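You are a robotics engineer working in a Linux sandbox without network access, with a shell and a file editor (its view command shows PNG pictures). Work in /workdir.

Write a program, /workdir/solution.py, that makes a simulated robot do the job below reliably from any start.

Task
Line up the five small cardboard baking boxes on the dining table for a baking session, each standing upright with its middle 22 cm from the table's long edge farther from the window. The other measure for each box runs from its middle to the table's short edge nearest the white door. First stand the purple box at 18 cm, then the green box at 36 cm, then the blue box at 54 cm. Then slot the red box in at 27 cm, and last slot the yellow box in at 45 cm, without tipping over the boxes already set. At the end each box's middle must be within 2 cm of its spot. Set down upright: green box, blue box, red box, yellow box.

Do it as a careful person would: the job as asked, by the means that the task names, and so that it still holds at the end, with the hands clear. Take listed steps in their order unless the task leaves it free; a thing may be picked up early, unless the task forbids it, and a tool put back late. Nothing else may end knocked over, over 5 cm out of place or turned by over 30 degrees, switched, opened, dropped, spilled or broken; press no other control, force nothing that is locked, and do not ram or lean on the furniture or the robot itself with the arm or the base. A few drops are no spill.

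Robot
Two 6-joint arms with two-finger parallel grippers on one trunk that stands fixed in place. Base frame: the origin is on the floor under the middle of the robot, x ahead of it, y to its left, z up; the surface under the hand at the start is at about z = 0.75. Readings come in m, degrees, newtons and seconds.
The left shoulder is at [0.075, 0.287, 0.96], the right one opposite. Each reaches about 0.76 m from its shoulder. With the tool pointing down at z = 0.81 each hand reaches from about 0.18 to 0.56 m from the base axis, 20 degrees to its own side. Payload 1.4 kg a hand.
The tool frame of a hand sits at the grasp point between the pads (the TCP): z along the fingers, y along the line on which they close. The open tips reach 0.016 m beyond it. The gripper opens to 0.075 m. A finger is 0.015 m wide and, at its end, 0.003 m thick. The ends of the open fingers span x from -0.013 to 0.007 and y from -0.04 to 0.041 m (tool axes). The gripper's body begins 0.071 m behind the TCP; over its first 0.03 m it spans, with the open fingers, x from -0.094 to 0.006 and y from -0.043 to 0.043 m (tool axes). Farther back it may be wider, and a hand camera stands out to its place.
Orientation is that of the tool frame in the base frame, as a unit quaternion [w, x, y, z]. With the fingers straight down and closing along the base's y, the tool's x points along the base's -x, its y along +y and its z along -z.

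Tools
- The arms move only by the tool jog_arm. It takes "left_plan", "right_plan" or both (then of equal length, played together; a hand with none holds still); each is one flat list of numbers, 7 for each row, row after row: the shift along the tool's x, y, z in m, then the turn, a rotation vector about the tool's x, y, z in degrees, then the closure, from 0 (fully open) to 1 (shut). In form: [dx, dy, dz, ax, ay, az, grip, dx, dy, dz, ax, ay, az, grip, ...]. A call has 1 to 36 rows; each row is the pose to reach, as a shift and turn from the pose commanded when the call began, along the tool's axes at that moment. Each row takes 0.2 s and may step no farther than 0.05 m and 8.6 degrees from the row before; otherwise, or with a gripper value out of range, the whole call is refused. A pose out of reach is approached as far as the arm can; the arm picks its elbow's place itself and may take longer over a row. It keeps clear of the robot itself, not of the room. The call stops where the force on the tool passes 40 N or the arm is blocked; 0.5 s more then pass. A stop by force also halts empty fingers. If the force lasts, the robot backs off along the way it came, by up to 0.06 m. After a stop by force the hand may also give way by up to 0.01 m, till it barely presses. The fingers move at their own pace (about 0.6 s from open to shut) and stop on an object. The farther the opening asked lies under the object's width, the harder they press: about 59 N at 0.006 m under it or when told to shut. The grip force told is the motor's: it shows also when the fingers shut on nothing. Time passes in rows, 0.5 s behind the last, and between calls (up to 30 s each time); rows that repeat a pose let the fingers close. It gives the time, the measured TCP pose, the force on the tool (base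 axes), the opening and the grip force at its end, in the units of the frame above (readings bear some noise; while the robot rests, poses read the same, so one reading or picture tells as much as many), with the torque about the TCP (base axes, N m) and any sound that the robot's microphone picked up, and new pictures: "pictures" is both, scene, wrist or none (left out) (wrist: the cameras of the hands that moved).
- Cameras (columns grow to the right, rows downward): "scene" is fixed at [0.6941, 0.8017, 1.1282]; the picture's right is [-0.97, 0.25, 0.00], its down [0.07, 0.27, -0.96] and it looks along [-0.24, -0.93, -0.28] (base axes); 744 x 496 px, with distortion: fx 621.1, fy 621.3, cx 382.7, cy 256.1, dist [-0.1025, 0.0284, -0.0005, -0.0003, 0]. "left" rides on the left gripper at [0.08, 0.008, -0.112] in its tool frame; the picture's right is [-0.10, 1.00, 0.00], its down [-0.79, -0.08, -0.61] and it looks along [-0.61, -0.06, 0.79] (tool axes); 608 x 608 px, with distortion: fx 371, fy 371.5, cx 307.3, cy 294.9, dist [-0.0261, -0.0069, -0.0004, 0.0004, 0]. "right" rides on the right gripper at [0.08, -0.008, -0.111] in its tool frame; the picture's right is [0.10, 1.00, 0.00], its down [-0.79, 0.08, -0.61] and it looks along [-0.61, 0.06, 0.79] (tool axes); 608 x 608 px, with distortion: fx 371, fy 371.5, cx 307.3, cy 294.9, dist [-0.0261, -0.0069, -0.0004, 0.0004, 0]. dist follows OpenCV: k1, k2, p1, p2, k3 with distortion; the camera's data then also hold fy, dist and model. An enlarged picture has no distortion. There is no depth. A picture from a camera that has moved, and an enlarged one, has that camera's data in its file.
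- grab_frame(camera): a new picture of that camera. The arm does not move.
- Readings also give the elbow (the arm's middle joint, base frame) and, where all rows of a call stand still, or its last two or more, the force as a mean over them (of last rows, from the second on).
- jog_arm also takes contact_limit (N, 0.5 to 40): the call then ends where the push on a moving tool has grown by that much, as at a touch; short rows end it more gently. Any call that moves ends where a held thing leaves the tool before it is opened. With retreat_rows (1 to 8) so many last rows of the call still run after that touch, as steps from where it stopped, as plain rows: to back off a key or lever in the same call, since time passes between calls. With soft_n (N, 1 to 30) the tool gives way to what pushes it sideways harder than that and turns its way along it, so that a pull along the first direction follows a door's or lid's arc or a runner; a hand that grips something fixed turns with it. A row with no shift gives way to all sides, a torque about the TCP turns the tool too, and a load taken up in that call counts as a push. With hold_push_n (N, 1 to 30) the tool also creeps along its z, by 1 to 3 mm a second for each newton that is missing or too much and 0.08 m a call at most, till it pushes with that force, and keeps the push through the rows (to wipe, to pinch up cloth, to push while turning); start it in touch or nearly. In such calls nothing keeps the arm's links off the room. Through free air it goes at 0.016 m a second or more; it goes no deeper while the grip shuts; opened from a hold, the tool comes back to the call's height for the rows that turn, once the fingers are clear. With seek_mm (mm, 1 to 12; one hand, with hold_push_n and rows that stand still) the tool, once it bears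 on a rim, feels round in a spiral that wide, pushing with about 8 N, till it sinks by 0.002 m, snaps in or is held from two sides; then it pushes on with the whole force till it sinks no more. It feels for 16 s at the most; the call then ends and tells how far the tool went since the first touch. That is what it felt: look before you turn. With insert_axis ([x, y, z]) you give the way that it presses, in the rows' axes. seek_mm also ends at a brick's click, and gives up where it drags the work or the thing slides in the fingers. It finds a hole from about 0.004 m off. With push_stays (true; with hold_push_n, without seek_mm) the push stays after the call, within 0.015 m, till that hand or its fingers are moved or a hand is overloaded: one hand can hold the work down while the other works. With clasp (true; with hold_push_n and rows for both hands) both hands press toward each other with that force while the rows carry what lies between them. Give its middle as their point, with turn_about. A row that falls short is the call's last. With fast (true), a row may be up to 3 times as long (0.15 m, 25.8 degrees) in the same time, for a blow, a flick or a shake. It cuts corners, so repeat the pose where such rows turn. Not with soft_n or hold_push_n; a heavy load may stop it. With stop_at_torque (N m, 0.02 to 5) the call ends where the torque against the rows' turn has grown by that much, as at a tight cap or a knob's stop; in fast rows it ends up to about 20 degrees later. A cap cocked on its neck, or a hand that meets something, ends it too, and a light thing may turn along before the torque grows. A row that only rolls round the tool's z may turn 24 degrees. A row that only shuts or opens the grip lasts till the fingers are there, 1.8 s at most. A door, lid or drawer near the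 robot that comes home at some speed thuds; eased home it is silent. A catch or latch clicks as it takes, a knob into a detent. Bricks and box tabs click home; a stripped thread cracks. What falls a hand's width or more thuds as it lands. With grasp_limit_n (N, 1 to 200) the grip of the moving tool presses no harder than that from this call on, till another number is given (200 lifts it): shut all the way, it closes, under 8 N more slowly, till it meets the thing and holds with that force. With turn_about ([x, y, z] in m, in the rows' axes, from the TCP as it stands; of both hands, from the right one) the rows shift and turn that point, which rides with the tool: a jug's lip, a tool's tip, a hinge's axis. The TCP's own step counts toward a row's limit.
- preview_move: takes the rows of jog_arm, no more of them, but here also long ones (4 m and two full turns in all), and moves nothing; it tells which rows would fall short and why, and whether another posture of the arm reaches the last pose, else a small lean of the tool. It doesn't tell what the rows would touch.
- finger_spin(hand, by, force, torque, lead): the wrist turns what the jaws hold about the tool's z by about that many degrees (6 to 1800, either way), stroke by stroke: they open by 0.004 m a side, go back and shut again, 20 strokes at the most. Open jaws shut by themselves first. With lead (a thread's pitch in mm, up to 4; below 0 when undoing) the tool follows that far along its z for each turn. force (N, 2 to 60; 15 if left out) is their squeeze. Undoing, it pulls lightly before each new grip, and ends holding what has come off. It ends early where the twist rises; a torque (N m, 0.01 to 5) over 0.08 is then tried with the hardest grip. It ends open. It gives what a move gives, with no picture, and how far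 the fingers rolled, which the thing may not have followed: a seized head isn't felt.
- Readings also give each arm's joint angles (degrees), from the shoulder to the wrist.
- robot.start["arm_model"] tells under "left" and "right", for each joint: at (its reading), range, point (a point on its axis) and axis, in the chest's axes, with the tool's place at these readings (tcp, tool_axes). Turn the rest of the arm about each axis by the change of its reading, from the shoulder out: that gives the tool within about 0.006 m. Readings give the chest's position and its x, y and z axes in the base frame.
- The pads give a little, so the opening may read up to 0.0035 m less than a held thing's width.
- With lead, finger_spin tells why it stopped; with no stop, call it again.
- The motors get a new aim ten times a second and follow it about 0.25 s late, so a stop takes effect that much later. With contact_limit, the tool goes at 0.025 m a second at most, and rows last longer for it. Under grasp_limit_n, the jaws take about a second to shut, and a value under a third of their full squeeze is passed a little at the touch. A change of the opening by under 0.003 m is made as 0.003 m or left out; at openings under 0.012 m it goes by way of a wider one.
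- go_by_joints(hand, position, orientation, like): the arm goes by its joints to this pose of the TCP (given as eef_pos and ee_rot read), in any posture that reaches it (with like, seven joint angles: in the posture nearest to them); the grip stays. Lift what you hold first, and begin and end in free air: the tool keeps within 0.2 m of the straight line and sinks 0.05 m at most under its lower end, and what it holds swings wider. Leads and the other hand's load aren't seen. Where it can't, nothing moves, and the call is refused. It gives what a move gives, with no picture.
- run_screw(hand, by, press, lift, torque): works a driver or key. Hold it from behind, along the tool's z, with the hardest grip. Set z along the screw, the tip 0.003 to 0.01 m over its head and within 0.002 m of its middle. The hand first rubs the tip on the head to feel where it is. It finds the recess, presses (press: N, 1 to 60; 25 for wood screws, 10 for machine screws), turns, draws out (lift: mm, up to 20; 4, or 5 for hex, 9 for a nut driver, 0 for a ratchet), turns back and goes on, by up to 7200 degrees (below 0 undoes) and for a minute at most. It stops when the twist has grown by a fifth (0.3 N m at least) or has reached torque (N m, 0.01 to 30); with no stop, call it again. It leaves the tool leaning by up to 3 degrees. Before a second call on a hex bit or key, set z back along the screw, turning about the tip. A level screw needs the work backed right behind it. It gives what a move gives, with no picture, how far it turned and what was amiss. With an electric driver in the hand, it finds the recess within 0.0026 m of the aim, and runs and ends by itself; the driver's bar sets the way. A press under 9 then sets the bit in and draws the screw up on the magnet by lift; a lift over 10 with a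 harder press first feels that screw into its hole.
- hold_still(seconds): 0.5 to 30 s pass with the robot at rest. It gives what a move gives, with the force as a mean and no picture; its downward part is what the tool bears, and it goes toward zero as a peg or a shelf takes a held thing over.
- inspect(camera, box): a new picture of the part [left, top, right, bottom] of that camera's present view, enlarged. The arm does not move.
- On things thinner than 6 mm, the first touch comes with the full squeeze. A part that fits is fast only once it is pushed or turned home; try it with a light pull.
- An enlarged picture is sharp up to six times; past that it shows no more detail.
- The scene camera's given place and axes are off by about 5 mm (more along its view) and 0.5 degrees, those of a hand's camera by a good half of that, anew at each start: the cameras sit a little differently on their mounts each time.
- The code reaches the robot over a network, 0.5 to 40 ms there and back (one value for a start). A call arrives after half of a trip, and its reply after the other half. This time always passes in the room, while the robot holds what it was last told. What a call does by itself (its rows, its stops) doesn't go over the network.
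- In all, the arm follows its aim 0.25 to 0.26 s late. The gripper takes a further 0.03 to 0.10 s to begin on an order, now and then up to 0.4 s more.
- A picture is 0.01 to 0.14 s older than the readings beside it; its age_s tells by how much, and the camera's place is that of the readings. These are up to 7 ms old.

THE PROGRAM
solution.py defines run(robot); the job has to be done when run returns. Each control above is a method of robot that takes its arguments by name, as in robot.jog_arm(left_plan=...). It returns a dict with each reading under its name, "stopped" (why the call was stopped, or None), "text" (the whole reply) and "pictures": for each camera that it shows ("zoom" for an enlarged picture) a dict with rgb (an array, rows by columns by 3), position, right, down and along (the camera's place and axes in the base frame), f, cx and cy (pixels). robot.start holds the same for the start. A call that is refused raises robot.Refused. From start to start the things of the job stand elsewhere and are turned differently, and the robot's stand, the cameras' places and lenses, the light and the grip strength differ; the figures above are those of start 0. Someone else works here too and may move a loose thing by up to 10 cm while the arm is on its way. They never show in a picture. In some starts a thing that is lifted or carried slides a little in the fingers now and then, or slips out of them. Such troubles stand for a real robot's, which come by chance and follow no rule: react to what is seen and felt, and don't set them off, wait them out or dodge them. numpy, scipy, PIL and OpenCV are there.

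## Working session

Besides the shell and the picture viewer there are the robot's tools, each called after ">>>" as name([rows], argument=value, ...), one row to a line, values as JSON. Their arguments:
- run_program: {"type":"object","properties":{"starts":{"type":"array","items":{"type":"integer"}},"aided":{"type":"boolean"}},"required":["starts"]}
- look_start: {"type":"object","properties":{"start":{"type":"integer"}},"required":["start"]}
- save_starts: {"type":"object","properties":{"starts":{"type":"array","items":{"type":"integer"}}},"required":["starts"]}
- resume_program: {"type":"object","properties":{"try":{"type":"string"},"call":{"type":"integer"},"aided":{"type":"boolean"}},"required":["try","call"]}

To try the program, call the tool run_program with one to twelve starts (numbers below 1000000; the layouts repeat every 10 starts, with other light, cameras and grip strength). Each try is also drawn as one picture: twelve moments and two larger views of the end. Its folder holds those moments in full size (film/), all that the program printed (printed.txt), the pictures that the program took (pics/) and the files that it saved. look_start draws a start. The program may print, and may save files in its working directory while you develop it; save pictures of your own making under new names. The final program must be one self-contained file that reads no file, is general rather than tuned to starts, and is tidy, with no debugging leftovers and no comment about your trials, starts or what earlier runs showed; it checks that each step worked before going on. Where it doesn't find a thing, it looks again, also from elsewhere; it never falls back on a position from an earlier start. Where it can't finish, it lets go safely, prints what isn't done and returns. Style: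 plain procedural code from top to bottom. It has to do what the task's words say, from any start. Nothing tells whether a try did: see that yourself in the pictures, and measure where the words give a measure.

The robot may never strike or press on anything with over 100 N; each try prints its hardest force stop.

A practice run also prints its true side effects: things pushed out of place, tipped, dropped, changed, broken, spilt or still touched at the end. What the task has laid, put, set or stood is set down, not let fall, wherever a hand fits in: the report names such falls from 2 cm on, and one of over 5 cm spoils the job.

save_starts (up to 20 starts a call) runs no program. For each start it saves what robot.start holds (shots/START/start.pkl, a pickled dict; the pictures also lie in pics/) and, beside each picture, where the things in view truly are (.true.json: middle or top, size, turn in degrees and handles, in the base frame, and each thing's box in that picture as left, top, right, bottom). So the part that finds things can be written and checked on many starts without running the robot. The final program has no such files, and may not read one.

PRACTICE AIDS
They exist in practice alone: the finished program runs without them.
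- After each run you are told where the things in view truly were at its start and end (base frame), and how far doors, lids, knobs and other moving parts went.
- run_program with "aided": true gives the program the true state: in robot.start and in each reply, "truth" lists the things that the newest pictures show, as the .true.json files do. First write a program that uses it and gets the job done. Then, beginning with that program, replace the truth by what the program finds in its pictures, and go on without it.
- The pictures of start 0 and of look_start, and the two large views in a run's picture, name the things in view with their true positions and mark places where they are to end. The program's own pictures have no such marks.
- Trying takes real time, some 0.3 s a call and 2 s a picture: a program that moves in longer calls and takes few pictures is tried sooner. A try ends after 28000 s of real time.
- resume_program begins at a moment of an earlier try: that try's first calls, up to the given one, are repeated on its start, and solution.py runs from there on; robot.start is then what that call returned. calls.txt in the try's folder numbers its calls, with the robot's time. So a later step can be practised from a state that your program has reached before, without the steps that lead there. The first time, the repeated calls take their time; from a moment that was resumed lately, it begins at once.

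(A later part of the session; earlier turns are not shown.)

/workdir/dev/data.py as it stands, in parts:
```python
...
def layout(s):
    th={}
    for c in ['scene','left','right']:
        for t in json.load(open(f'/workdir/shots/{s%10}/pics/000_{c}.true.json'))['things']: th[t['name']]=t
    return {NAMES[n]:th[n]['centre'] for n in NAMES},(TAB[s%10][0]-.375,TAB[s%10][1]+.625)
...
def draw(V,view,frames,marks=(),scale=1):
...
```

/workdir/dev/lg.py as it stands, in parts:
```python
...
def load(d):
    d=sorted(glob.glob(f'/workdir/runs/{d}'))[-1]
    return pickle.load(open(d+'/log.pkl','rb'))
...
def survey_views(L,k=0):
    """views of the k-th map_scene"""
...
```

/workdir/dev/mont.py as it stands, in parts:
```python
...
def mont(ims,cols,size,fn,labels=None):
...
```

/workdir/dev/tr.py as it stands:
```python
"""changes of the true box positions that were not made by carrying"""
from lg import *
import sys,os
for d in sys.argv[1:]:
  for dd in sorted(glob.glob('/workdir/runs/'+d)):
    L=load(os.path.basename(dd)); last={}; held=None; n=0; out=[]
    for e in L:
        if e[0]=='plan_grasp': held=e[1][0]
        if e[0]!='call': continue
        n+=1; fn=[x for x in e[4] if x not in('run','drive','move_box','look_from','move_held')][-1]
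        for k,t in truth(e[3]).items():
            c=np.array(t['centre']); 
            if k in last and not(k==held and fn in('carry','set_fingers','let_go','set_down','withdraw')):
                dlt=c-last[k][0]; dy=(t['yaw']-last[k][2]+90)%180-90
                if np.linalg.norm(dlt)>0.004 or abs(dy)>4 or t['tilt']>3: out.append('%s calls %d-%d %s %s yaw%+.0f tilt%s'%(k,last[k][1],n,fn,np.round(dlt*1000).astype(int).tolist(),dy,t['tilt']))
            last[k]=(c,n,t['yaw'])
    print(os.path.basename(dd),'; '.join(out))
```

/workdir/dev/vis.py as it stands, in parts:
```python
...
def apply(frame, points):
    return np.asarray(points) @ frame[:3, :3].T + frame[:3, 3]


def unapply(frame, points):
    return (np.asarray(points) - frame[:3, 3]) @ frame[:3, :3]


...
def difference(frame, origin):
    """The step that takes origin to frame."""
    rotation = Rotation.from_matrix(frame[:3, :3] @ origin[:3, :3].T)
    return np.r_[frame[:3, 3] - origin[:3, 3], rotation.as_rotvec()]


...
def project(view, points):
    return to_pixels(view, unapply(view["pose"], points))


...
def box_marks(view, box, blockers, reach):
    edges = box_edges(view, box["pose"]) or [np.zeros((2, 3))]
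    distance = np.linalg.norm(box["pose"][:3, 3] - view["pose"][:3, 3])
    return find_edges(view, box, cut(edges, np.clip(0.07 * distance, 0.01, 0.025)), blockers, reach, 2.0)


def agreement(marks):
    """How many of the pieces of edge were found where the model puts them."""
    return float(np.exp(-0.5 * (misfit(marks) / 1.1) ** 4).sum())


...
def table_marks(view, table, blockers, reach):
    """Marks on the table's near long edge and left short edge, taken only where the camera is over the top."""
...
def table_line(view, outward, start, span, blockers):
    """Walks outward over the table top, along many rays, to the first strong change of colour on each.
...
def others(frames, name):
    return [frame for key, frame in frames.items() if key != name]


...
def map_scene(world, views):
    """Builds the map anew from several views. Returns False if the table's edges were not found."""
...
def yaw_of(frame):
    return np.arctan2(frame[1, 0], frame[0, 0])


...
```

>>> run_program(starts=[31,32,34,37,38,39,40,41,42,44], aided=true)

```text
start 31: the program ran to its end; ended at 265 s after 82 calls; force stops 0; side effects: none; picture: runs/008_start31/film.png
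truly, at the start (base frame, m): sultanas box middle [0.673, 0.094, 0.815], turned -180.0 degrees; dining table top [0.595, -0.225, 0.75], turned 90.0 degrees; ground almonds box middle [0.543, -0.069, 0.815], turned -180.0 degrees; marzipan box middle [0.512, -0.204, 0.815], turned -180.0 degrees; cake cases box middle [0.667, 0.277, 0.815], turned -180.0 degrees; strawberry jelly box middle [0.662, 0.16, 0.815], turned -180.0 degrees
truly, at the end (base frame, m): sultanas box middle [0.439, 0.222, 0.815], turned 179.0 degrees; dining table top [0.595, -0.225, 0.75], turned 90.0 degrees; ground almonds box middle [0.439, 0.043, 0.815], turned 180.0 degrees; marzipan box middle [0.442, -0.135, 0.815], turned 180.0 degrees; cake cases box middle [0.441, 0.132, 0.815], turned -179.0 degrees; strawberry jelly box middle [0.437, -0.047, 0.815], turned -180.0 degrees; yellow napkin middle [0.4, -0.551, 0.751], its own corners [[0.554, -0.675, 0.751], [0.524, -0.397, 0.75], [0.246, -0.427, 0.75], [0.276, -0.701, 0.75]], 100% lying open; green breakfast mug middle [0.62, -0.411, 0.796], turned 90.0 degrees
Done: all five boxes stand at their spots.

start 32: the program ran to its end; ended at 1326 s after 431 calls; force stops 1, the hardest at 40 N; side effects: none; picture: runs/008_start32/film.png
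truly, at the start (base frame, m): sultanas box middle [0.613, -0.05, 0.815], turned 180.0 degrees; ground almonds box middle [0.446, -0.131, 0.815], turned 180.0 degrees; marzipan box middle [0.465, -0.307, 0.815], turned -180.0 degrees; cake cases box middle [0.524, 0.107, 0.815], turned 180.0 degrees; strawberry jelly box middle [0.517, 0.044, 0.815], turned 180.0 degrees; green breakfast mug middle [0.52, -0.461, 0.796], turned 90.0 degrees
truly, at the end (base frame, m): sultanas box middle [0.37, 0.169, 0.815], turned 179.0 degrees; dining table top [0.495, -0.275, 0.75], turned 90.0 degrees; ground almonds box middle [0.364, -0.008, 0.815], turned -180.0 degrees; marzipan box middle [0.368, -0.182, 0.815], turned 180.0 degrees; cake cases box middle [0.368, 0.08, 0.815], turned 179.0 degrees; strawberry jelly box middle [0.366, -0.093, 0.815], turned -179.0 degrees; yellow napkin middle [0.3, -0.601, 0.751], its own corners [[0.454, -0.725, 0.751], [0.424, -0.447, 0.75], [0.146, -0.477, 0.75], [0.175, -0.752, 0.75]], 100% lying open; green breakfast mug middle [0.52, -0.461, 0.796], turned 90.0 degrees
truly, parts that move: black pepper lid turns from 0 (shut) to 115 (open) degrees: -0 at the start, -0 to -0 on the way, -0 at the end; table salt lid turns from 0 (shut) to 115 (open) degrees: -0 at the start, -0 to -0 on the way, -0 at the end
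Done: all five boxes stand at their spots.

start 34: the program ran to its end; ended at 232 s after 73 calls; force stops 0; side effects: none; picture: runs/008_start34/film.png
truly, at the start (base frame, m): sultanas box middle [0.502, 0.047, 0.815], turned 180.0 degrees; dining table top [0.545, -0.225, 0.75], turned 90.0 degrees; ground almonds box middle [0.505, -0.167, 0.815], turned 180.0 degrees; marzipan box middle [0.414, -0.224, 0.815], turned -180.0 degrees; cake cases box middle [0.55, 0.214, 0.815], turned 180.0 degrees; strawberry jelly box middle [0.628, 0.136, 0.815], turned 180.0 degrees; green breakfast mug middle [0.57, -0.411, 0.796], turned 90.0 degrees; yellow napkin middle [0.35, -0.551, 0.751], its own corners [[0.504, -0.675, 0.751], [0.474, -0.397, 0.75], [0.196, -0.427, 0.75], [0.225, -0.702, 0.75]], 100% lying open
truly, at the end (base frame, m): sultanas box middle [0.389, 0.222, 0.815], turned -180.0 degrees; dining table top [0.545, -0.225, 0.75], turned 90.0 degrees; ground almonds box middle [0.387, 0.045, 0.815], turned -180.0 degrees; marzipan box middle [0.391, -0.135, 0.815], turned 180.0 degrees; cake cases box middle [0.389, 0.133, 0.815], turned 180.0 degrees; strawberry jelly box middle [0.384, -0.049, 0.815], turned -180.0 degrees; yellow napkin middle [0.35, -0.551, 0.751], its own corners [[0.504, -0.675, 0.751], [0.474, -0.397, 0.75], [0.196, -0.427, 0.75], [0.225, -0.702, 0.75]], 100% lying open; green breakfast mug middle [0.57, -0.411, 0.796], turned 90.0 degrees
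Done: all five boxes stand at their spots.

start 37: the program ran to its end; ended at 275 s after 84 calls; force stops 0; side effects: none; picture: runs/008_start37/film.png
truly, at the start (base frame, m): sultanas box middle [0.579, 0.086, 0.815], turned 180.0 degrees; dining table top [0.545, -0.225, 0.75], turned 90.0 degrees; ground almonds box middle [0.528, -0.102, 0.815], turned 180.0 degrees; marzipan box middle [0.634, -0.219, 0.815], turned -180.0 degrees; cake cases box middle [0.58, 0.323, 0.815], turned 180.0 degrees; strawberry jelly box middle [0.579, 0.148, 0.815], turned 180.0 degrees
truly, at the end (base frame, m): sultanas box middle [0.393, 0.222, 0.815], turned 180.0 degrees; dining table top [0.545, -0.225, 0.75], turned 90.0 degrees; ground almonds box middle [0.388, 0.046, 0.815], turned 180.0 degrees; marzipan box middle [0.386, -0.136, 0.815], turned -180.0 degrees; cake cases box middle [0.387, 0.133, 0.815], turned 179.0 degrees; strawberry jelly box middle [0.385, -0.046, 0.815], turned 180.0 degrees; yellow napkin middle [0.35, -0.551, 0.751], its own corners [[0.504, -0.675, 0.751], [0.474, -0.397, 0.75], [0.196, -0.427, 0.75], [0.225, -0.702, 0.75]], 100% lying open; green breakfast mug middle [0.57, -0.411, 0.796], turned 90.0 degrees
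truly, parts that move: black pepper lid turns from 0 (shut) to 115 (open) degrees: -0 at the start, -0 to -0 on the way, -0 at the end
Done: all five boxes stand at their spots.

start 38: the program ran to its end; ended at 290 s after 88 calls; force stops 0; side effects: none; picture: runs/008_start38/film.png
truly, at the start (base frame, m): sultanas box middle [0.539, -0.051, 0.815], turned 180.0 degrees; dining table top [0.595, -0.275, 0.75], turned 90.0 degrees; ground almonds box middle [0.652, -0.093, 0.815], turned 180.0 degrees; marzipan box middle [0.568, -0.299, 0.815], turned -180.0 degrees; cake cases box middle [0.631, 0.282, 0.815], turned 180.0 degrees; strawberry jelly box middle [0.629, 0.137, 0.815], turned 180.0 degrees; green breakfast mug middle [0.62, -0.461, 0.796], turned 90.0 degrees
truly, at the end (base frame, m): sultanas box middle [0.442, 0.169, 0.815], turned -179.0 degrees; dining table top [0.595, -0.275, 0.75], turned 90.0 degrees; ground almonds box middle [0.442, -0.004, 0.815], turned 179.0 degrees; marzipan box middle [0.444, -0.186, 0.815], turned 180.0 degrees; cake cases box middle [0.438, 0.082, 0.815], turned 180.0 degrees; strawberry jelly box middle [0.438, -0.096, 0.815], turned -180.0 degrees; yellow napkin middle [0.4, -0.601, 0.751], its own corners [[0.554, -0.725, 0.751], [0.524, -0.447, 0.75], [0.246, -0.477, 0.75], [0.275, -0.752, 0.75]], 100% lying open; green breakfast mug middle [0.62, -0.461, 0.796], turned 90.0 degrees
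truly, parts that move: black pepper lid turns from 0 (shut) to 115 (open) degrees: -0 at the start, -0 to -0 on the way, -0 at the end; table salt lid turns from 0 (shut) to 115 (open) degrees: -0 at the start, -0 to -0 on the way, -0 at the end
Done: all five boxes stand at their spots.

start 39: the program ran to its end; ended at 248 s after 75 calls; force stops 0; side effects: none; picture: runs/008_start39/film.png
truly, at the start (base frame, m): sultanas box middle [0.526, -0.053, 0.815], turned 180.0 degrees; dining table top [0.545, -0.275, 0.75], turned 90.0 degrees; ground almonds box middle [0.592, -0.147, 0.815], turned 180.0 degrees; marzipan box middle [0.563, -0.36, 0.815], turned -180.0 degrees; cake cases box middle [0.665, 0.196, 0.815], turned 180.0 degrees; strawberry jelly box middle [0.609, 0.054, 0.815], turned 180.0 degrees; green breakfast mug middle [0.57, -0.461, 0.796], turned 90.0 degrees
truly, at the end (base frame, m): sultanas box middle [0.393, 0.172, 0.815], turned -180.0 degrees; dining table top [0.545, -0.275, 0.75], turned 90.0 degrees; ground almonds box middle [0.389, -0.006, 0.815], turned 180.0 degrees; marzipan box middle [0.391, -0.184, 0.815], turned -180.0 degrees; cake cases box middle [0.389, 0.079, 0.815], turned 180.0 degrees; strawberry jelly box middle [0.386, -0.098, 0.815], turned 180.0 degrees; yellow napkin middle [0.35, -0.601, 0.751], its own corners [[0.504, -0.725, 0.751], [0.474, -0.447, 0.75], [0.196, -0.477, 0.75], [0.225, -0.752, 0.75]], 100% lying open; green breakfast mug middle [0.57, -0.461, 0.796], turned 90.0 degrees
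truly, parts that move: black pepper lid turns from 0 (shut) to 115 (open) degrees: -0 at the start, -0 to -0 on the way, -0 at the end; table salt lid turns from 0 (shut) to 115 (open) degrees: -0 at the start, -0 to -0 on the way, -0 at the end
Done: all five boxes stand at their spots.

start 40: the program ran to its end; ended at 286 s after 84 calls; force stops 0; side effects: none; picture: runs/008_start40/film.png
truly, at the start (base frame, m): sultanas box middle [0.504, -0.1, 0.815], turned 180.0 degrees; dining table top [0.595, -0.325, 0.75], turned 90.0 degrees; ground almonds box middle [0.586, -0.177, 0.815], turned 180.0 degrees; marzipan box middle [0.7, -0.232, 0.815], turned -180.0 degrees; cake cases box middle [0.591, 0.189, 0.815], turned 180.0 degrees; strawberry jelly box middle [0.604, 0.077, 0.815], turned 180.0 degrees
truly, at the end (base frame, m): sultanas box middle [0.438, 0.126, 0.815], turned -180.0 degrees; dining table top [0.595, -0.325, 0.75], turned 90.0 degrees; ground almonds box middle [0.437, -0.056, 0.815], turned 180.0 degrees; marzipan box middle [0.437, -0.235, 0.815], turned -180.0 degrees; cake cases box middle [0.438, 0.033, 0.815], turned 179.0 degrees; strawberry jelly box middle [0.435, -0.146, 0.815], turned -180.0 degrees; yellow napkin middle [0.4, -0.651, 0.751], its own corners [[0.554, -0.775, 0.751], [0.524, -0.497, 0.75], [0.246, -0.527, 0.75], [0.275, -0.802, 0.75]], 100% lying open
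Done: all five boxes stand at their spots.

start 41: the program ran to its end; ended at 251 s after 64 calls; force stops 0; side effects: none; picture: runs/008_start41/film.png
truly, at the start (base frame, m): sultanas box middle [0.673, 0.094, 0.815], turned 180.0 degrees; dining table top [0.595, -0.225, 0.75], turned 90.0 degrees; ground almonds box middle [0.543, -0.069, 0.815], turned 180.0 degrees; marzipan box middle [0.512, -0.204, 0.815], turned -180.0 degrees; cake cases box middle [0.667, 0.277, 0.815], turned 180.0 degrees; strawberry jelly box middle [0.662, 0.16, 0.815], turned 180.0 degrees
truly, at the end (base frame, m): sultanas box middle [0.436, 0.219, 0.815], turned -179.0 degrees; dining table top [0.595, -0.225, 0.75], turned 90.0 degrees; ground almonds box middle [0.434, 0.044, 0.815], turned -180.0 degrees; marzipan box middle [0.437, -0.135, 0.815], turned 180.0 degrees; cake cases box middle [0.667, 0.277, 0.815], turned 180.0 degrees; strawberry jelly box middle [0.662, 0.16, 0.815], turned 180.0 degrees; yellow napkin middle [0.4, -0.551, 0.751], its own corners [[0.554, -0.675, 0.751], [0.524, -0.397, 0.75], [0.246, -0.427, 0.75], [0.275, -0.702, 0.75]], 100% lying open; green breakfast mug middle [0.62, -0.411, 0.796], turned 90.0 degrees
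Not done: the red box did not come to its spot in 9 tries. Not seen standing at their spots: red, yellow.

start 42: the program ran to its end; ended at 693 s after 223 calls; force stops 0; side effects: none; picture: runs/008_start42/film.png
truly, at the start (base frame, m): sultanas box middle [0.613, -0.05, 0.815], turned 180.0 degrees; dining table top [0.495, -0.275, 0.75], turned 90.0 degrees; ground almonds box middle [0.446, -0.131, 0.815], turned 180.0 degrees; marzipan box middle [0.465, -0.307, 0.815], turned -180.0 degrees; cake cases box middle [0.524, 0.107, 0.815], turned 180.0 degrees; strawberry jelly box middle [0.517, 0.044, 0.815], turned 180.0 degrees; green breakfast mug middle [0.52, -0.461, 0.796], turned 90.0 degrees
truly, at the end (base frame, m): sultanas box middle [0.345, 0.171, 0.815], turned -180.0 degrees; dining table top [0.495, -0.275, 0.75], turned 90.0 degrees; ground almonds box middle [0.342, -0.008, 0.815], turned -179.0 degrees; marzipan box middle [0.34, -0.187, 0.815], turned 180.0 degrees; cake cases box middle [0.34, 0.081, 0.815], turned 180.0 degrees; strawberry jelly box middle [0.341, -0.095, 0.815], turned 180.0 degrees; yellow napkin middle [0.3, -0.601, 0.751], its own corners [[0.454, -0.725, 0.751], [0.424, -0.447, 0.75], [0.146, -0.477, 0.75], [0.175, -0.752, 0.75]], 100% lying open; green breakfast mug middle [0.52, -0.461, 0.796], turned 90.0 degrees
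truly, parts that move: black pepper lid turns from 0 (shut) to 115 (open) degrees: -0 at the start, -0 to -0 on the way, -0 at the end; table salt lid turns from 0 (shut) to 115 (open) degrees: -0 at the start, -0 to -0 on the way, -0 at the end
Done: all five boxes stand at their spots.

start 44: the program ran to its end; ended at 269 s after 89 calls; force stops 0; side effects: none; picture: runs/008_start44/film.png
truly, at the start (base frame, m): sultanas box middle [0.502, 0.047, 0.815], turned 180.0 degrees; dining table top [0.545, -0.225, 0.75], turned 90.0 degrees; ground almonds box middle [0.505, -0.167, 0.815], turned 180.0 degrees; marzipan box middle [0.414, -0.224, 0.815], turned -180.0 degrees; cake cases box middle [0.55, 0.214, 0.815], turned 180.0 degrees; strawberry jelly box middle [0.628, 0.136, 0.815], turned 180.0 degrees; green breakfast mug middle [0.57, -0.411, 0.796], turned 90.0 degrees
truly, at the end (base frame, m): sultanas box middle [0.393, 0.22, 0.815], turned -180.0 degrees; dining table top [0.545, -0.225, 0.75], turned 90.0 degrees; ground almonds box middle [0.39, 0.044, 0.815], turned -180.0 degrees; marzipan box middle [0.391, -0.135, 0.815], turned -180.0 degrees; cake cases box middle [0.387, 0.134, 0.815], turned 180.0 degrees; strawberry jelly box middle [0.387, -0.044, 0.815], turned -180.0 degrees; yellow napkin middle [0.35, -0.551, 0.751], its own corners [[0.504, -0.675, 0.751], [0.474, -0.397, 0.75], [0.196, -0.427, 0.75], [0.225, -0.702, 0.75]], 100% lying open; green breakfast mug middle [0.57, -0.411, 0.796], turned 90.0 degrees
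Done: all five boxes stand at their spots.
```

```bash
cd /workdir/dev; export OMP_NUM_THREADS=1 OPENBLAS_NUM_THREADS=1; python tr.py '008_*'; python rep.py 008_start41 38 64| cut -c1-150; python - <<'E'
from lg import *
for d in sorted(glob.glob('/workdir/runs/00[78]_*')):
    L=load(d.split('/')[-1]); s=int(d.split('start')[1]); lay,tab=layout(s); n=0; out=[]
    for e in L:
        if e[0]=='call': n+=1
        if e[0]=='map_scene':
            t=e[3]['table']; out.append('%d:%s'%(n,'(%.0f,%.0f,%.1f)'%(*(t[:2,3]-tab)*1000,V.yaw_of(t)/V.DEG) if e[4] else 'x'))
    print(s,' '.join(out))
E
```

```text
38 carry t127 r[440 -135 876] e[1 -1 0] F[6, 3, -2] w39 |by do[-1 -2 -1] dg[-1 -0 -0 -0.8] z25 tilt1 cpu1.6
39 carry t130 r[436 -133 876] e[0 -1 -1] F[0, 0, -4] w39 |by do[-0 0 0] dg[0 0 0 -0.0] z25 tilt0 cpu1.5
40 set_down t133 r[439 -131 859] e[3 2 11] F[-1, -1, -1] w39 |by do[0 -0 0] dg[0 -0 -0 -0.0] z9 tilt1
41 set_down t135 r[436 -131 850] e[1 1 2] F[-4, -3, 0] w39 |b do[0 -0 0] dg[0 -0 -0 0.2] z0 tilt0 cpu2.5
42 set_finge t139 r[436 -131 850] e[0 -0 0] F[1, 0, 0] w75
43 withdraw t142 r[420 -132 939] e[1 -1 -10] F[1, -1, -3] w75
44 look_over t144 |pgby do[-1 0 -0] |pgbr do[-1 4 2]
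== red left p40 off0 o75 cpu2.3
45 pick_up t151 |y do[3 -1 1]
46 look_over t155 |pgby do[-3 1 -1] |pgbr do[-1 0 1] cpu1.5
== red left p40 off0 o75 cpu2.5
47 pick_up t163 |y do[3 -1 1]
48 look_over t167 |pgby do[-3 1 -1] |pgbr do[0 0 -0]
== red left p40 off0 o75 cpu2.6
49 pick_up t174 |y do[3 -1 1]
50 look_over t178 |pgby do[-3 1 -1] |pgbr do[0 -0 -0]
== red left p40 off0 o75 cpu2.4
51 pick_up t186 |y do[4 0 1]
52 look_over t190 |pgby do[-3 0 -1] |pgbr do[0 0 0]
== red left p40 off0 o75 cpu2.3
53 pick_up t197 |y do[3 0 1]
54 look_over t201 |pgby do[-3 -0 -1] |pgbr do[0 -0 -0]
== red left p40 off0 o75 cpu2.3
55 pick_up t208 |y do[3 -1 1]
56 look_over t212 |pgby do[-3 1 -1] |pgbr do[0 0 0]
== red left p40 off0 o75 cpu2.3
57 pick_up t219 |y do[3 -1 1]
58 look_over t223 |pgby do[-3 1 -1] |pgbr do[0 -0 0]
== red left p40 off0 o75 cpu2.5
59 pick_up t230 |y do[3 -0 1]
60 look_over t235 |pgby do[-3 0 -1] |pgbr do[-0 0 -0]
== red left p40 off0 o75 cpu2.5
61 pick_up t242 |y do[3 -1 1]
62 look_over t246 |pgby do[-3 1 -1] |pgbr do[-0 -0 0]
30 2:(3,2,0.3) 92:(10,4,0.1)
33 2:(1,1,-0.0) 74:(6,-0,-0.3)
35 2:(6,5,-0.9) 81:(7,6,-1.0)
36 2:(0,3,0.1) 79:(0,2,0.3)
31 2:(3,7,-0.0) 80:(3,9,-0.5)
32 2:(-2,5,-0.2) 75:x 76:x 77:(270,5,-0.6) 143:(10,9,-0.4) 226:(283,7,-0.5) 297:(14,12,-0.4) 372:(41,13,-0.5) 429:(41,12,-0.3)
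34 2:(-5,-1,0.8) 71:(-1,-2,0.8)
37 2:(5,6,0.4) 82:(7,7,0.4)
38 2:(11,5,-0.8) 86:(8,4,-0.7)
39 2:(-1,0,0.5) 73:(0,1,0.7)
40 2:(-2,3,0.3) 82:(0,3,0.3)
41 2:(1,6,-0.3)
42 2:(1,2,-0.9) 77:x 78:(272,-5,-1.1) 143:(7,-2,-0.6) 220:x 221:(6,-3,-0.4)
44 2:(-8,1,1.4) 87:(-6,3,1.5)Traceback (most recent call last):
  File "/workdir/dev/tr.py", line 10, in <module>
    n+=1; fn=[x for x in e[4] if x not in('run','drive','move_box','look_from','move_held')][-1]
             ~~~~~~~~~~~~~~~~~~~~~~~~~~~~~~~~~~~~~~~~~~~~~~~~~~~~~~~~~~~~~~~~~~~~~~~~~~~~~~~^^^^
IndexError: list index out of range
Traceback (most recent call last):
  File "/workdir/dev/rep.py", line 11, in <module>
    line='%d %s t%.0f'%(n,[x for x in e[4] if x not in('run','drive','move_box','look_from','move_held')][-1][:9],r['time'])
                          ~~~~~~~~~~~~~~~~~~~~~~~~~~~~~~~~~~~~~~~~~~~~~~~~~~~~~~~~~~~~~~~~~~~~~~~~~~~~~~~^^^^
IndexError: list index out of range
```

```bash
cd /workdir/dev; export OMP_NUM_THREADS=1 OPENBLAS_NUM_THREADS=1; sed -i "s/not in('run','drive'/not in('drive'/" tr.py rep.py; python tr.py '008_*'; cat show.py multi.sh; cat > t8.py <<'E'
from lg import *
import sys
L=load(sys.argv[1]); ims=[]
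W,views=survey_views(L,int(sys.argv[2])); e=[e for e in L if e[0]=='map_scene'][int(sys.argv[2])]
bl=list(e[3]['boxes'].values())
for v in views:
    im=draw(V,v,[])
    for outward, start, span in (([-1.0, 0, 0], [0.42, 0.0, .75], 0.3), ([0, 1.0, 0], [0.45, 0.15, .75], 0.22)):
        votes,p,w=V.table_line(v,np.array(outward),np.array(start),span,bl)
        ok=(p-v['pose'][:3,3])@w>0.015
        print(v['hand'],np.round(v['pose'][:3,3],2),'%.1f'%votes,np.round(p,3),ok)
        if votes>5:
            pts=p+np.linspace(-.3,.3,61)[:,None]*np.cross([0,0,1],w); pts=pts[V.unapply(v['pose'],pts)[:,2]>.03]
            for q in V.project(v,pts): cv2.circle(im,tuple(np.clip(q,-999,999).astype(int)),2,(0,255,0) if ok else (255,0,0),-1)
    ims.append(im[:456])
mont(ims,4,(400,300),'m1.png',list(range(len(ims))))
E
python t8.py 008_start32 3; cp m1.png m2.png; python t8.py 008_start32 7; cp m1.png m3.png; python show.py 008_start41 45 44
```

```text
008_start31 
008_start32 
008_start34 
008_start37 
008_start38 
008_start39 
008_start40 
008_start41 
008_start42 
008_start44 
"""python show.py run [-r] n n n : pictures of these calls with the fit after observe (-r: redo observe with present code)"""
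from lg import *
import sys
a=sys.argv[2:]; redo='-r' in a; ns=[int(x) for x in a if x!='-r']
L=load(sys.argv[1]); ims=[];lb=[]
for n,r,e in observes(L):
    if n in ns:
        W=copy.deepcopy(e[2 if redo else 3]); W['reply']=full(r); out=V.observe(W,e[1][0]) if redo else e[4]
        im,ms=picture(W,e[1][0]); ims.append(im[:456]); lb.append('%d %s %s'%(n,e[1][0][0],''.join(k[0] for k in out)))
        print(lb[-1],['%s %.0f/%d'%(k[0],V.agreement(m),m['tried']) for k,m in zip(list(W['boxes'])+['Held'],ms) if m['tried']])
mont(ims,min(3,len(ims)),(500,375),'m1.png',lb)
# usage: sh multi.sh "run n n" "run n" ...   (redo observe, one montage)
python - "$@" <<'P'
from lg import *
import sys
ims=[];lb=[]
for spec in sys.argv[1:]:
    run,*ns=spec.split(); redo='-o' not in ns; ns=[int(x) for x in ns if x!='-o']; L=load(run)
    for n,r,e in observes(L):
        if n in ns:
            W=copy.deepcopy(e[2 if redo else 3]); W['reply']=full(r); out=V.observe(W,e[1][0]) if redo else e[4]
            im,ms=picture(W,e[1][0]); ims.append(im[:456]); lb.append('%s:%d %s %s'%(run.split('start')[1],n,e[1][0][0],''.join(k[0] for k in out)))
            print(lb[-1],['%s %.0f/%d'%(k[0],V.agreement(m),m['tried']) for k,m in zip(list(W['boxes'])+['Held'],ms) if m['tried']])
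mont(ims,min(3,len(ims)),(480,360),'m1.png',lb)
P
left [0.15 0.22 1.16] 0.0 [0.42 0.   0.75] False
left [0.15 0.22 1.16] 53.0 [0.481 0.352 0.75 ] True
right [ 0.16 -0.22  1.16] 0.0 [0.42 0.   0.75] False
right [ 0.16 -0.22  1.16] 22.4 [0.595 0.349 0.75 ] True
left [0.48 0.34 1.02] 13.3 [ 0.4   -0.006  0.75 ] True
left [0.48 0.34 1.02] 3.8 [0.327 0.214 0.75 ] False
right [ 0.27 -0.34  1.14] 4.0 [ 0.164 -0.049  0.75 ] True
right [ 0.27 -0.34  1.14] 19.7 [0.434 0.333 0.75 ] True
left [0.5  0.36 1.02] 18.0 [ 0.399 -0.018  0.75 ] True
left [0.5  0.36 1.02] 14.5 [0.347 0.213 0.75 ] False
right [ 0.29 -0.31  1.14] 0.0 [0.42 0.   0.75] False
right [ 0.29 -0.31  1.14] 20.1 [0.512 0.339 0.75 ] True
left [0.2  0.16 1.19] 0.0 [0.42 0.   0.75] False
left [0.2  0.16 1.19] 27.6 [0.595 0.346 0.75 ] True
right [ 0.2  -0.16  1.18] 0.0 [0.42 0.   0.75] False
right [ 0.2  -0.16  1.18] 0.0 [0.45 0.15 0.75] True
left [0.16 0.22 1.16] 0.0 [0.42 0.   0.75] False
left [0.16 0.22 1.16] 50.6 [0.492 0.356 0.75 ] True
right [ 0.16 -0.22  1.16] 0.0 [0.42 0.   0.75] False
right [ 0.16 -0.22  1.16] 13.5 [0.588 0.354 0.75 ] True
left [0.47 0.33 1.02] 7.6 [ 0.412 -0.164  0.75 ] True
left [0.47 0.33 1.02] 0.0 [0.45 0.15 0.75] False
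right [ 0.27 -0.34  1.14] 21.9 [0.169 0.145 0.75 ] True
right [ 0.27 -0.34  1.14] 22.3 [0.429 0.337 0.75 ] True
44 l pbgy ['y 18/20', 'r 1/3', 'p 22/22', 'g 28/28', 'b 30/30']
44 r rpbg ['y 3/4', 'r 17/20', 'p 14/14', 'g 29/30', 'b 27/30']
45 l y ['y 16/17', 'r 3/17']
```

View /workdir/dev/m2.png

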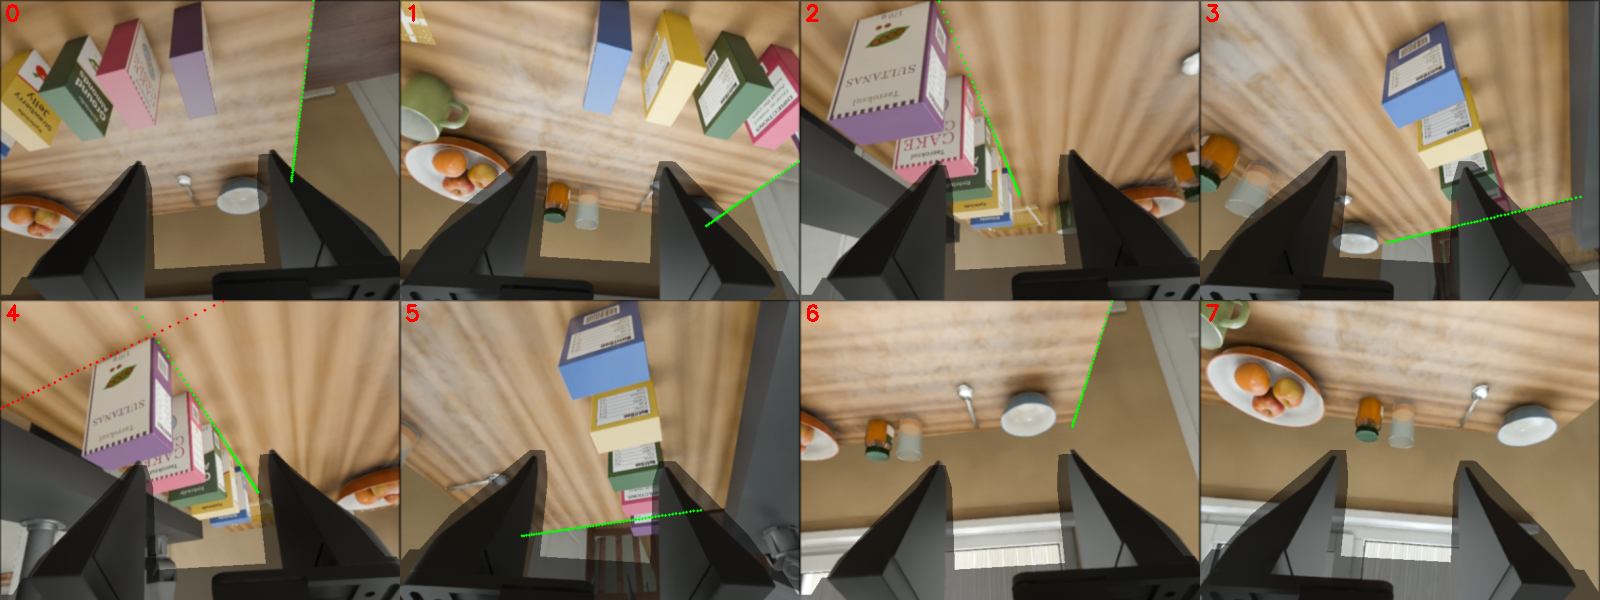

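View /workdir/dev/m3.png

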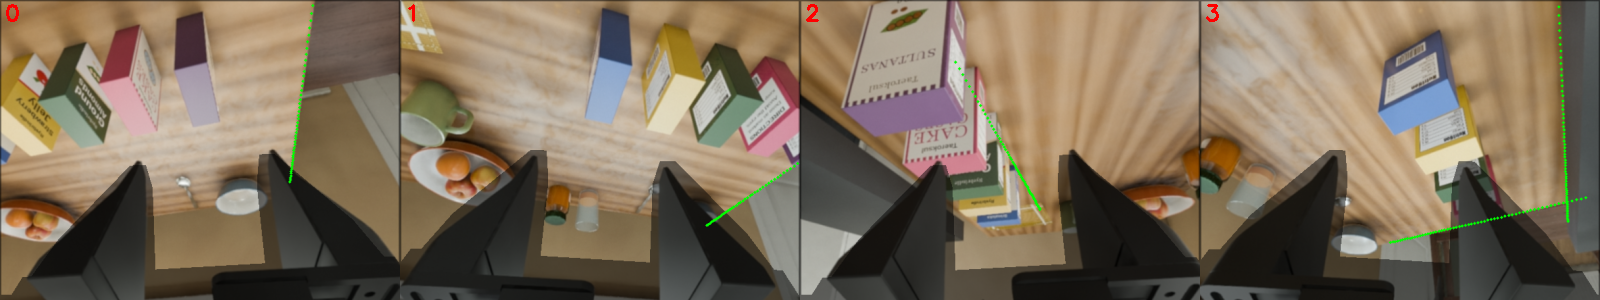

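View /workdir/dev/m1.png

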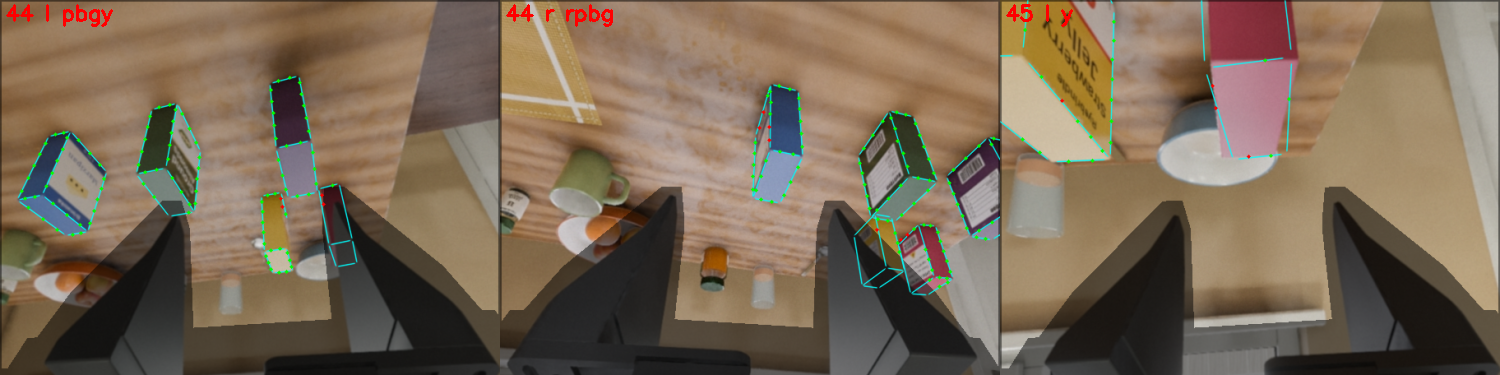

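```bash
cd /workdir/dev; export OMP_NUM_THREADS=1 OPENBLAS_NUM_THREADS=1; ls ../runs; cat t7.py; cat > t9.py <<'E'
from lg import *
import sys,os
ims=[];lb=[]
for d in sorted(sum([glob.glob('/workdir/runs/'+a) for a in sys.argv[1:]],[])):
    L=load(os.path.basename(d)); s=int(d.split('start')[1]); lay,tab=layout(s)
    W,views=survey_views(L,0); out=[]
    real=V.find_corner
    def spy(views,bl):
        for v in views:
            im=draw(V,v,[]); txt=''
            for i,(outward, start, span) in enumerate((([-1.0, 0, 0], [0.42, 0.0, .75], 0.3), ([0, 1.0, 0], [0.45, 0.15, .75], 0.22))):
                votes,p,w=V.table_line(v,np.array(outward),np.array(start),span,bl)
                ok=(p-v['pose'][:3,3])@w>0.015
                if ok and votes>3: txt+=' %s%.0f:%+.0f'%('xy'[i],votes,(p[i]-tab[i])*1000)
                if votes>5:
                    pts=p+np.linspace(-.3,.3,61)[:,None]*np.cross([0,0,1],w); pts=pts[V.unapply(v['pose'],pts)[:,2]>.03]
                    for q in V.project(v,pts): cv2.circle(im,tuple(np.clip(q,-999,999).astype(int)),2,(0,255,0) if ok else (255,0,0),-1)
            out.append(txt)
            if v is views[2] or v is views[3]: ims.append(im[:456]); lb.append(s)
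        return real(views,bl)
    V.find_corner=spy; ok=V.map_scene(W,views); V.find_corner=real
    print(s,tab[0].__round__(2),' |'.join(out),'->',np.round((W['table'][:2,3]-tab)*1000) if ok else None, ' '.join('%s%+.0f'%(k[0],((V.yaw_of(f)-V.yaw_of(W['table']))/V.DEG+90)%180-90) for k,f in W['boxes'].items()))
mont(ims[:8],4,(400,300),'m1.png',lb[:8])
E
python t9.py '00[5-8]_start*2' '008_start4[01]' '008_start3[47]'
```

```text
002_start0
003_start1
003_start10
003_start2
003_start3
003_start4
003_start5
003_start6
003_start7
003_start8
003_start9
004_start12
005_start2
006_start20
006_start21
006_start22
006_start23
006_start24
006_start25
007_start30
007_start33
007_start35
007_start36
008_start31
008_start32
008_start34
008_start37
008_start38
008_start39
008_start40
008_start41
008_start42
008_start44
from lg import *
def show(s,W,views,ok):
    lay,tab=layout(s); out=[]
    for k,(o,st,sp) in enumerate((([-1.,0,0],[.42,0,.75],.3),([0,1.,0],[.45,.15,.75],.22))):
        for v in views:
            l=V.table_line(v,np.array(o),np.array(st),sp,list(W['boxes'].values())); out.append('%2.0f:%+4.0f'%(l[0],(l[1][k]-tab[k])*1000))
    T=W['table']
    print(s,' '.join(out), ok and [np.round((V.unapply(T,W['boxes'][k][:3,3])[:2]-(np.array(lay[k][:2])-tab))*1000).astype(int).tolist() for k in W['boxes']])
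L=load('005_start2'); W,views=survey_views(L); ok=V.map_scene(W,views); show(2,W,views,ok)
for s,L in logs():
    if s in(0,2): continue
    L=dict(L); W=V.new_world(None); views=[]
    for t,h in (('A','left'),('A','right'),('C','left'),('B','right')):
        W['reply']=L[t]; views.append(V.placed_view(W,h))
    ok=V.map_scene(W,views); show(s,W,views,ok)
2 0.12  y54:-11 | y16:-16 | x27:+21 | y13:-15 -> [34.  4.] g+0 r-1 y+0 p+1 b+0
22 0.12  y48:-6 | y11:-12 | x24:+2 | y12:-10 -> [5. 2.] g-0 r-1 y-0 p+2 b+0
32 0.12  y50:-0 | y20:-3 | x37:+2 | y11:-2 -> [-2.  5.] g+0 r-1 y+0 p+1 b-0
34 0.17  y48:+0 | | x34:+3 | x47:+3 y7:-6 -> [-5. -1.] p+0 g+1 b+0 r-0 y-0
37 0.17  y41:+7 | | x29:+26 | x50:+7 y9:+2 -> [5. 6.] p+1 g+1 b+0 r+1 y+0
40 0.22  y49:+1 | y15:-1 | x43:+5 | x60:+3 y20:-2 -> [-2.  3.] p+0 g+1 r-0 y-0 b+0
41 0.22  y42:+1 | y6:-2 | x37:+6 | x58:+4 y22:-1 -> [1. 6.] p+0 g+0 b+0 y+0 r+8
42 0.12  y54:-8 | y21:-15 | x27:+2 | y13:-13 -> [1. 2.] g+0 r-1 y-0 p+0 b-0
```

```bash
cd /workdir/dev; export OMP_NUM_THREADS=1 OPENBLAS_NUM_THREADS=1; python t7.py
```

```text
2  0:+300  2:+266 23: +37  0:+300 57:  -1 15:  -2  0:-200 13:  -4 [[-31, -4], [-30, -3], [-30, -2], [-29, -3], [-31, -4]]
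1  0:+200  0:+200 11:  +5 54:  +3 36:  +2  5:  +2 52:  +1 17:  +1 [[5, -3], [4, -3], [3, -4], [5, -1], [4, -2]]
3  0:+250  0:+250  7:  +2 47:  +4 53:  +2  0:-150 65:  +2  8:  -2 [[-1, -3], [-1, -5], [-1, -1], [0, -2], [-1, -5]]
4  0:+250  0:+250  5:  +2 51:  +5 43:  +2  2:  +2 54:  -0  8:  -4 [[0, -2], [1, -4], [0, -4], [0, -1], [0, -2]]
5  0:+200  0:+200 15:  +3 62:  +1 54:  -3 17:  -4 69:  -2 12:  -5 [[1, -3], [0, -4], [0, -1], [1, -2], [1, -3]]
6  0:+250  0:+250  3:  +9 50:  +7 45:  +1  7:  -2 52:  -0 13:  -2 [[0, -3], [0, -3], [-1, -3], [1, -1], [0, -2]]
7  0:+250  0:+250  8: +12 51: +11 34:  +1  0:-250 39:  +0 11:  -1 [[1, -1], [1, -3], [2, -3], [1, 0], [1, -1]]
8  0:+200  0:+200 13: +11 59:  +9 45:  -4 16:  -6 60:  -3 25:  -6 [[3, -3], [4, -4], [2, -1], [2, -1], [3, -2]]
9  0:+250  0:+250  7:  +4 50:  +7 42:  +0  8:  -1 71:  -1 23:  -4 [[0, -2], [1, -3], [0, -4], [0, -1], [0, -2]]
10  0:+200  0:+200 13:  +2 60:  +4 50:  +2 20:  +1 71:  +2 25:  -1 [[2, -3], [2, -3], [2, -1], [2, -2], [3, -4]]
```

View /workdir/dev/m1.png

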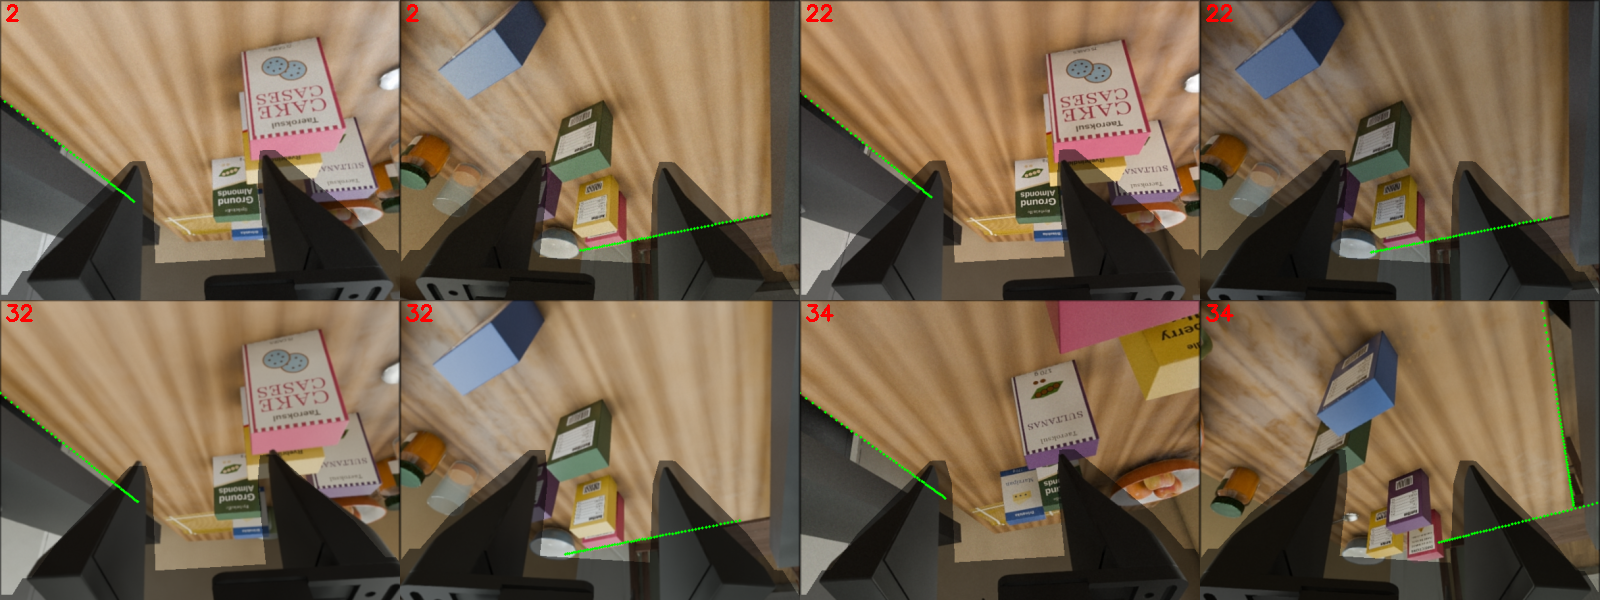

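```bash
cd /workdir/dev; export OMP_NUM_THREADS=1 OPENBLAS_NUM_THREADS=1; cat > t10.py <<'E'
from lg import *
import sys,os
ims=[];lb=[]
for d in sorted(sum([glob.glob('/workdir/runs/'+a) for a in sys.argv[1:]],[])):
    L=load(os.path.basename(d)); s=int(d.split('start')[1]); lay,tab=layout(s)
    W,views=survey_views(L,0); ok=V.map_scene(W,views); T=W['table']
    err=np.array([V.unapply(T,W['boxes'][k][:3,3])[:2]-(np.array(lay[k][:2])-tab) for k in W['boxes']])*1000
    out=[]
    for i,v in enumerate(views):
        fr=list(W['boxes'].values())
        ms={k:V.box_marks(v,{'pose':f},V.others(W['boxes'],k),3) for k,f in W['boxes'].items()}
        tm=V.table_marks(v,{'pose':T},fr,4)
        dd=V.difference(v['pose'],v['read'])
        out.append(' '.join('%s%.0f/%d'%(k[0],V.agreement(m),m['tried']) for k,m in ms.items() if m['tried']>3)+' T%.0f/%d'%(V.agreement(tm),tm['tried'])+' d%s%s'%(np.round(dd[:3]*1000).astype(int).tolist(),np.round(dd[3:]/V.DEG,1).tolist()))
        if i==2: ims.append(draw(V,v,[f for f in fr if V.unapply(v['pose'],V.apply(f,V.CORNERS))[:,2].min()>0.01],list(ms.values())+[tm])[:456]); lb.append(s)
    print(s,np.round(err.mean(0),1),len(err),'|',out[2],'|',out[3] if '-a' in sys.argv else '')
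mont(ims[:6],3,(500,375),'m1.png',lb[:6])
E
python t10.py '005_start2' '00[6-8]_start*2' '008_start37' '008_start41'
```

```text
2 [-30.2  -3.3] 5 | g7/19 r5/21 y1/10 p3/11 b5/9 T8/8 d[0, 0, 0][0.6, 0.0, 0.5] | 
22 [-1.4 -2.9] 5 | g15/15 r10/21 y5/8 p7/10 b8/8 T9/9 d[4, 3, 0][0.8, 2.5, 0.3] | 
32 [ 1.1 -3.7] 5 | g15/15 r24/24 y11/11 p13/13 b8/8 T8/8 d[-1, -3, 5][0.8, 3.0, -0.1] | 
37 [ 0.9 -2.4] 5 | p6/21 g3/9 b0/8 y2/20 T0/8 d[0, 0, 0][-0.0, -0.0, 0.0] | 
41 [ 3.6 -3.2] 5 | p14/14 g11/11 b10/10 y3/4 T9/9 d[4, 4, 2][-0.4, -1.5, -1.1] | 
42 [ 4.5 -3.4] 5 | g15/15 r14/21 y4/10 p3/10 b6/8 T7/8 d[3, 3, 3][1.5, 2.8, -0.3] | 
```

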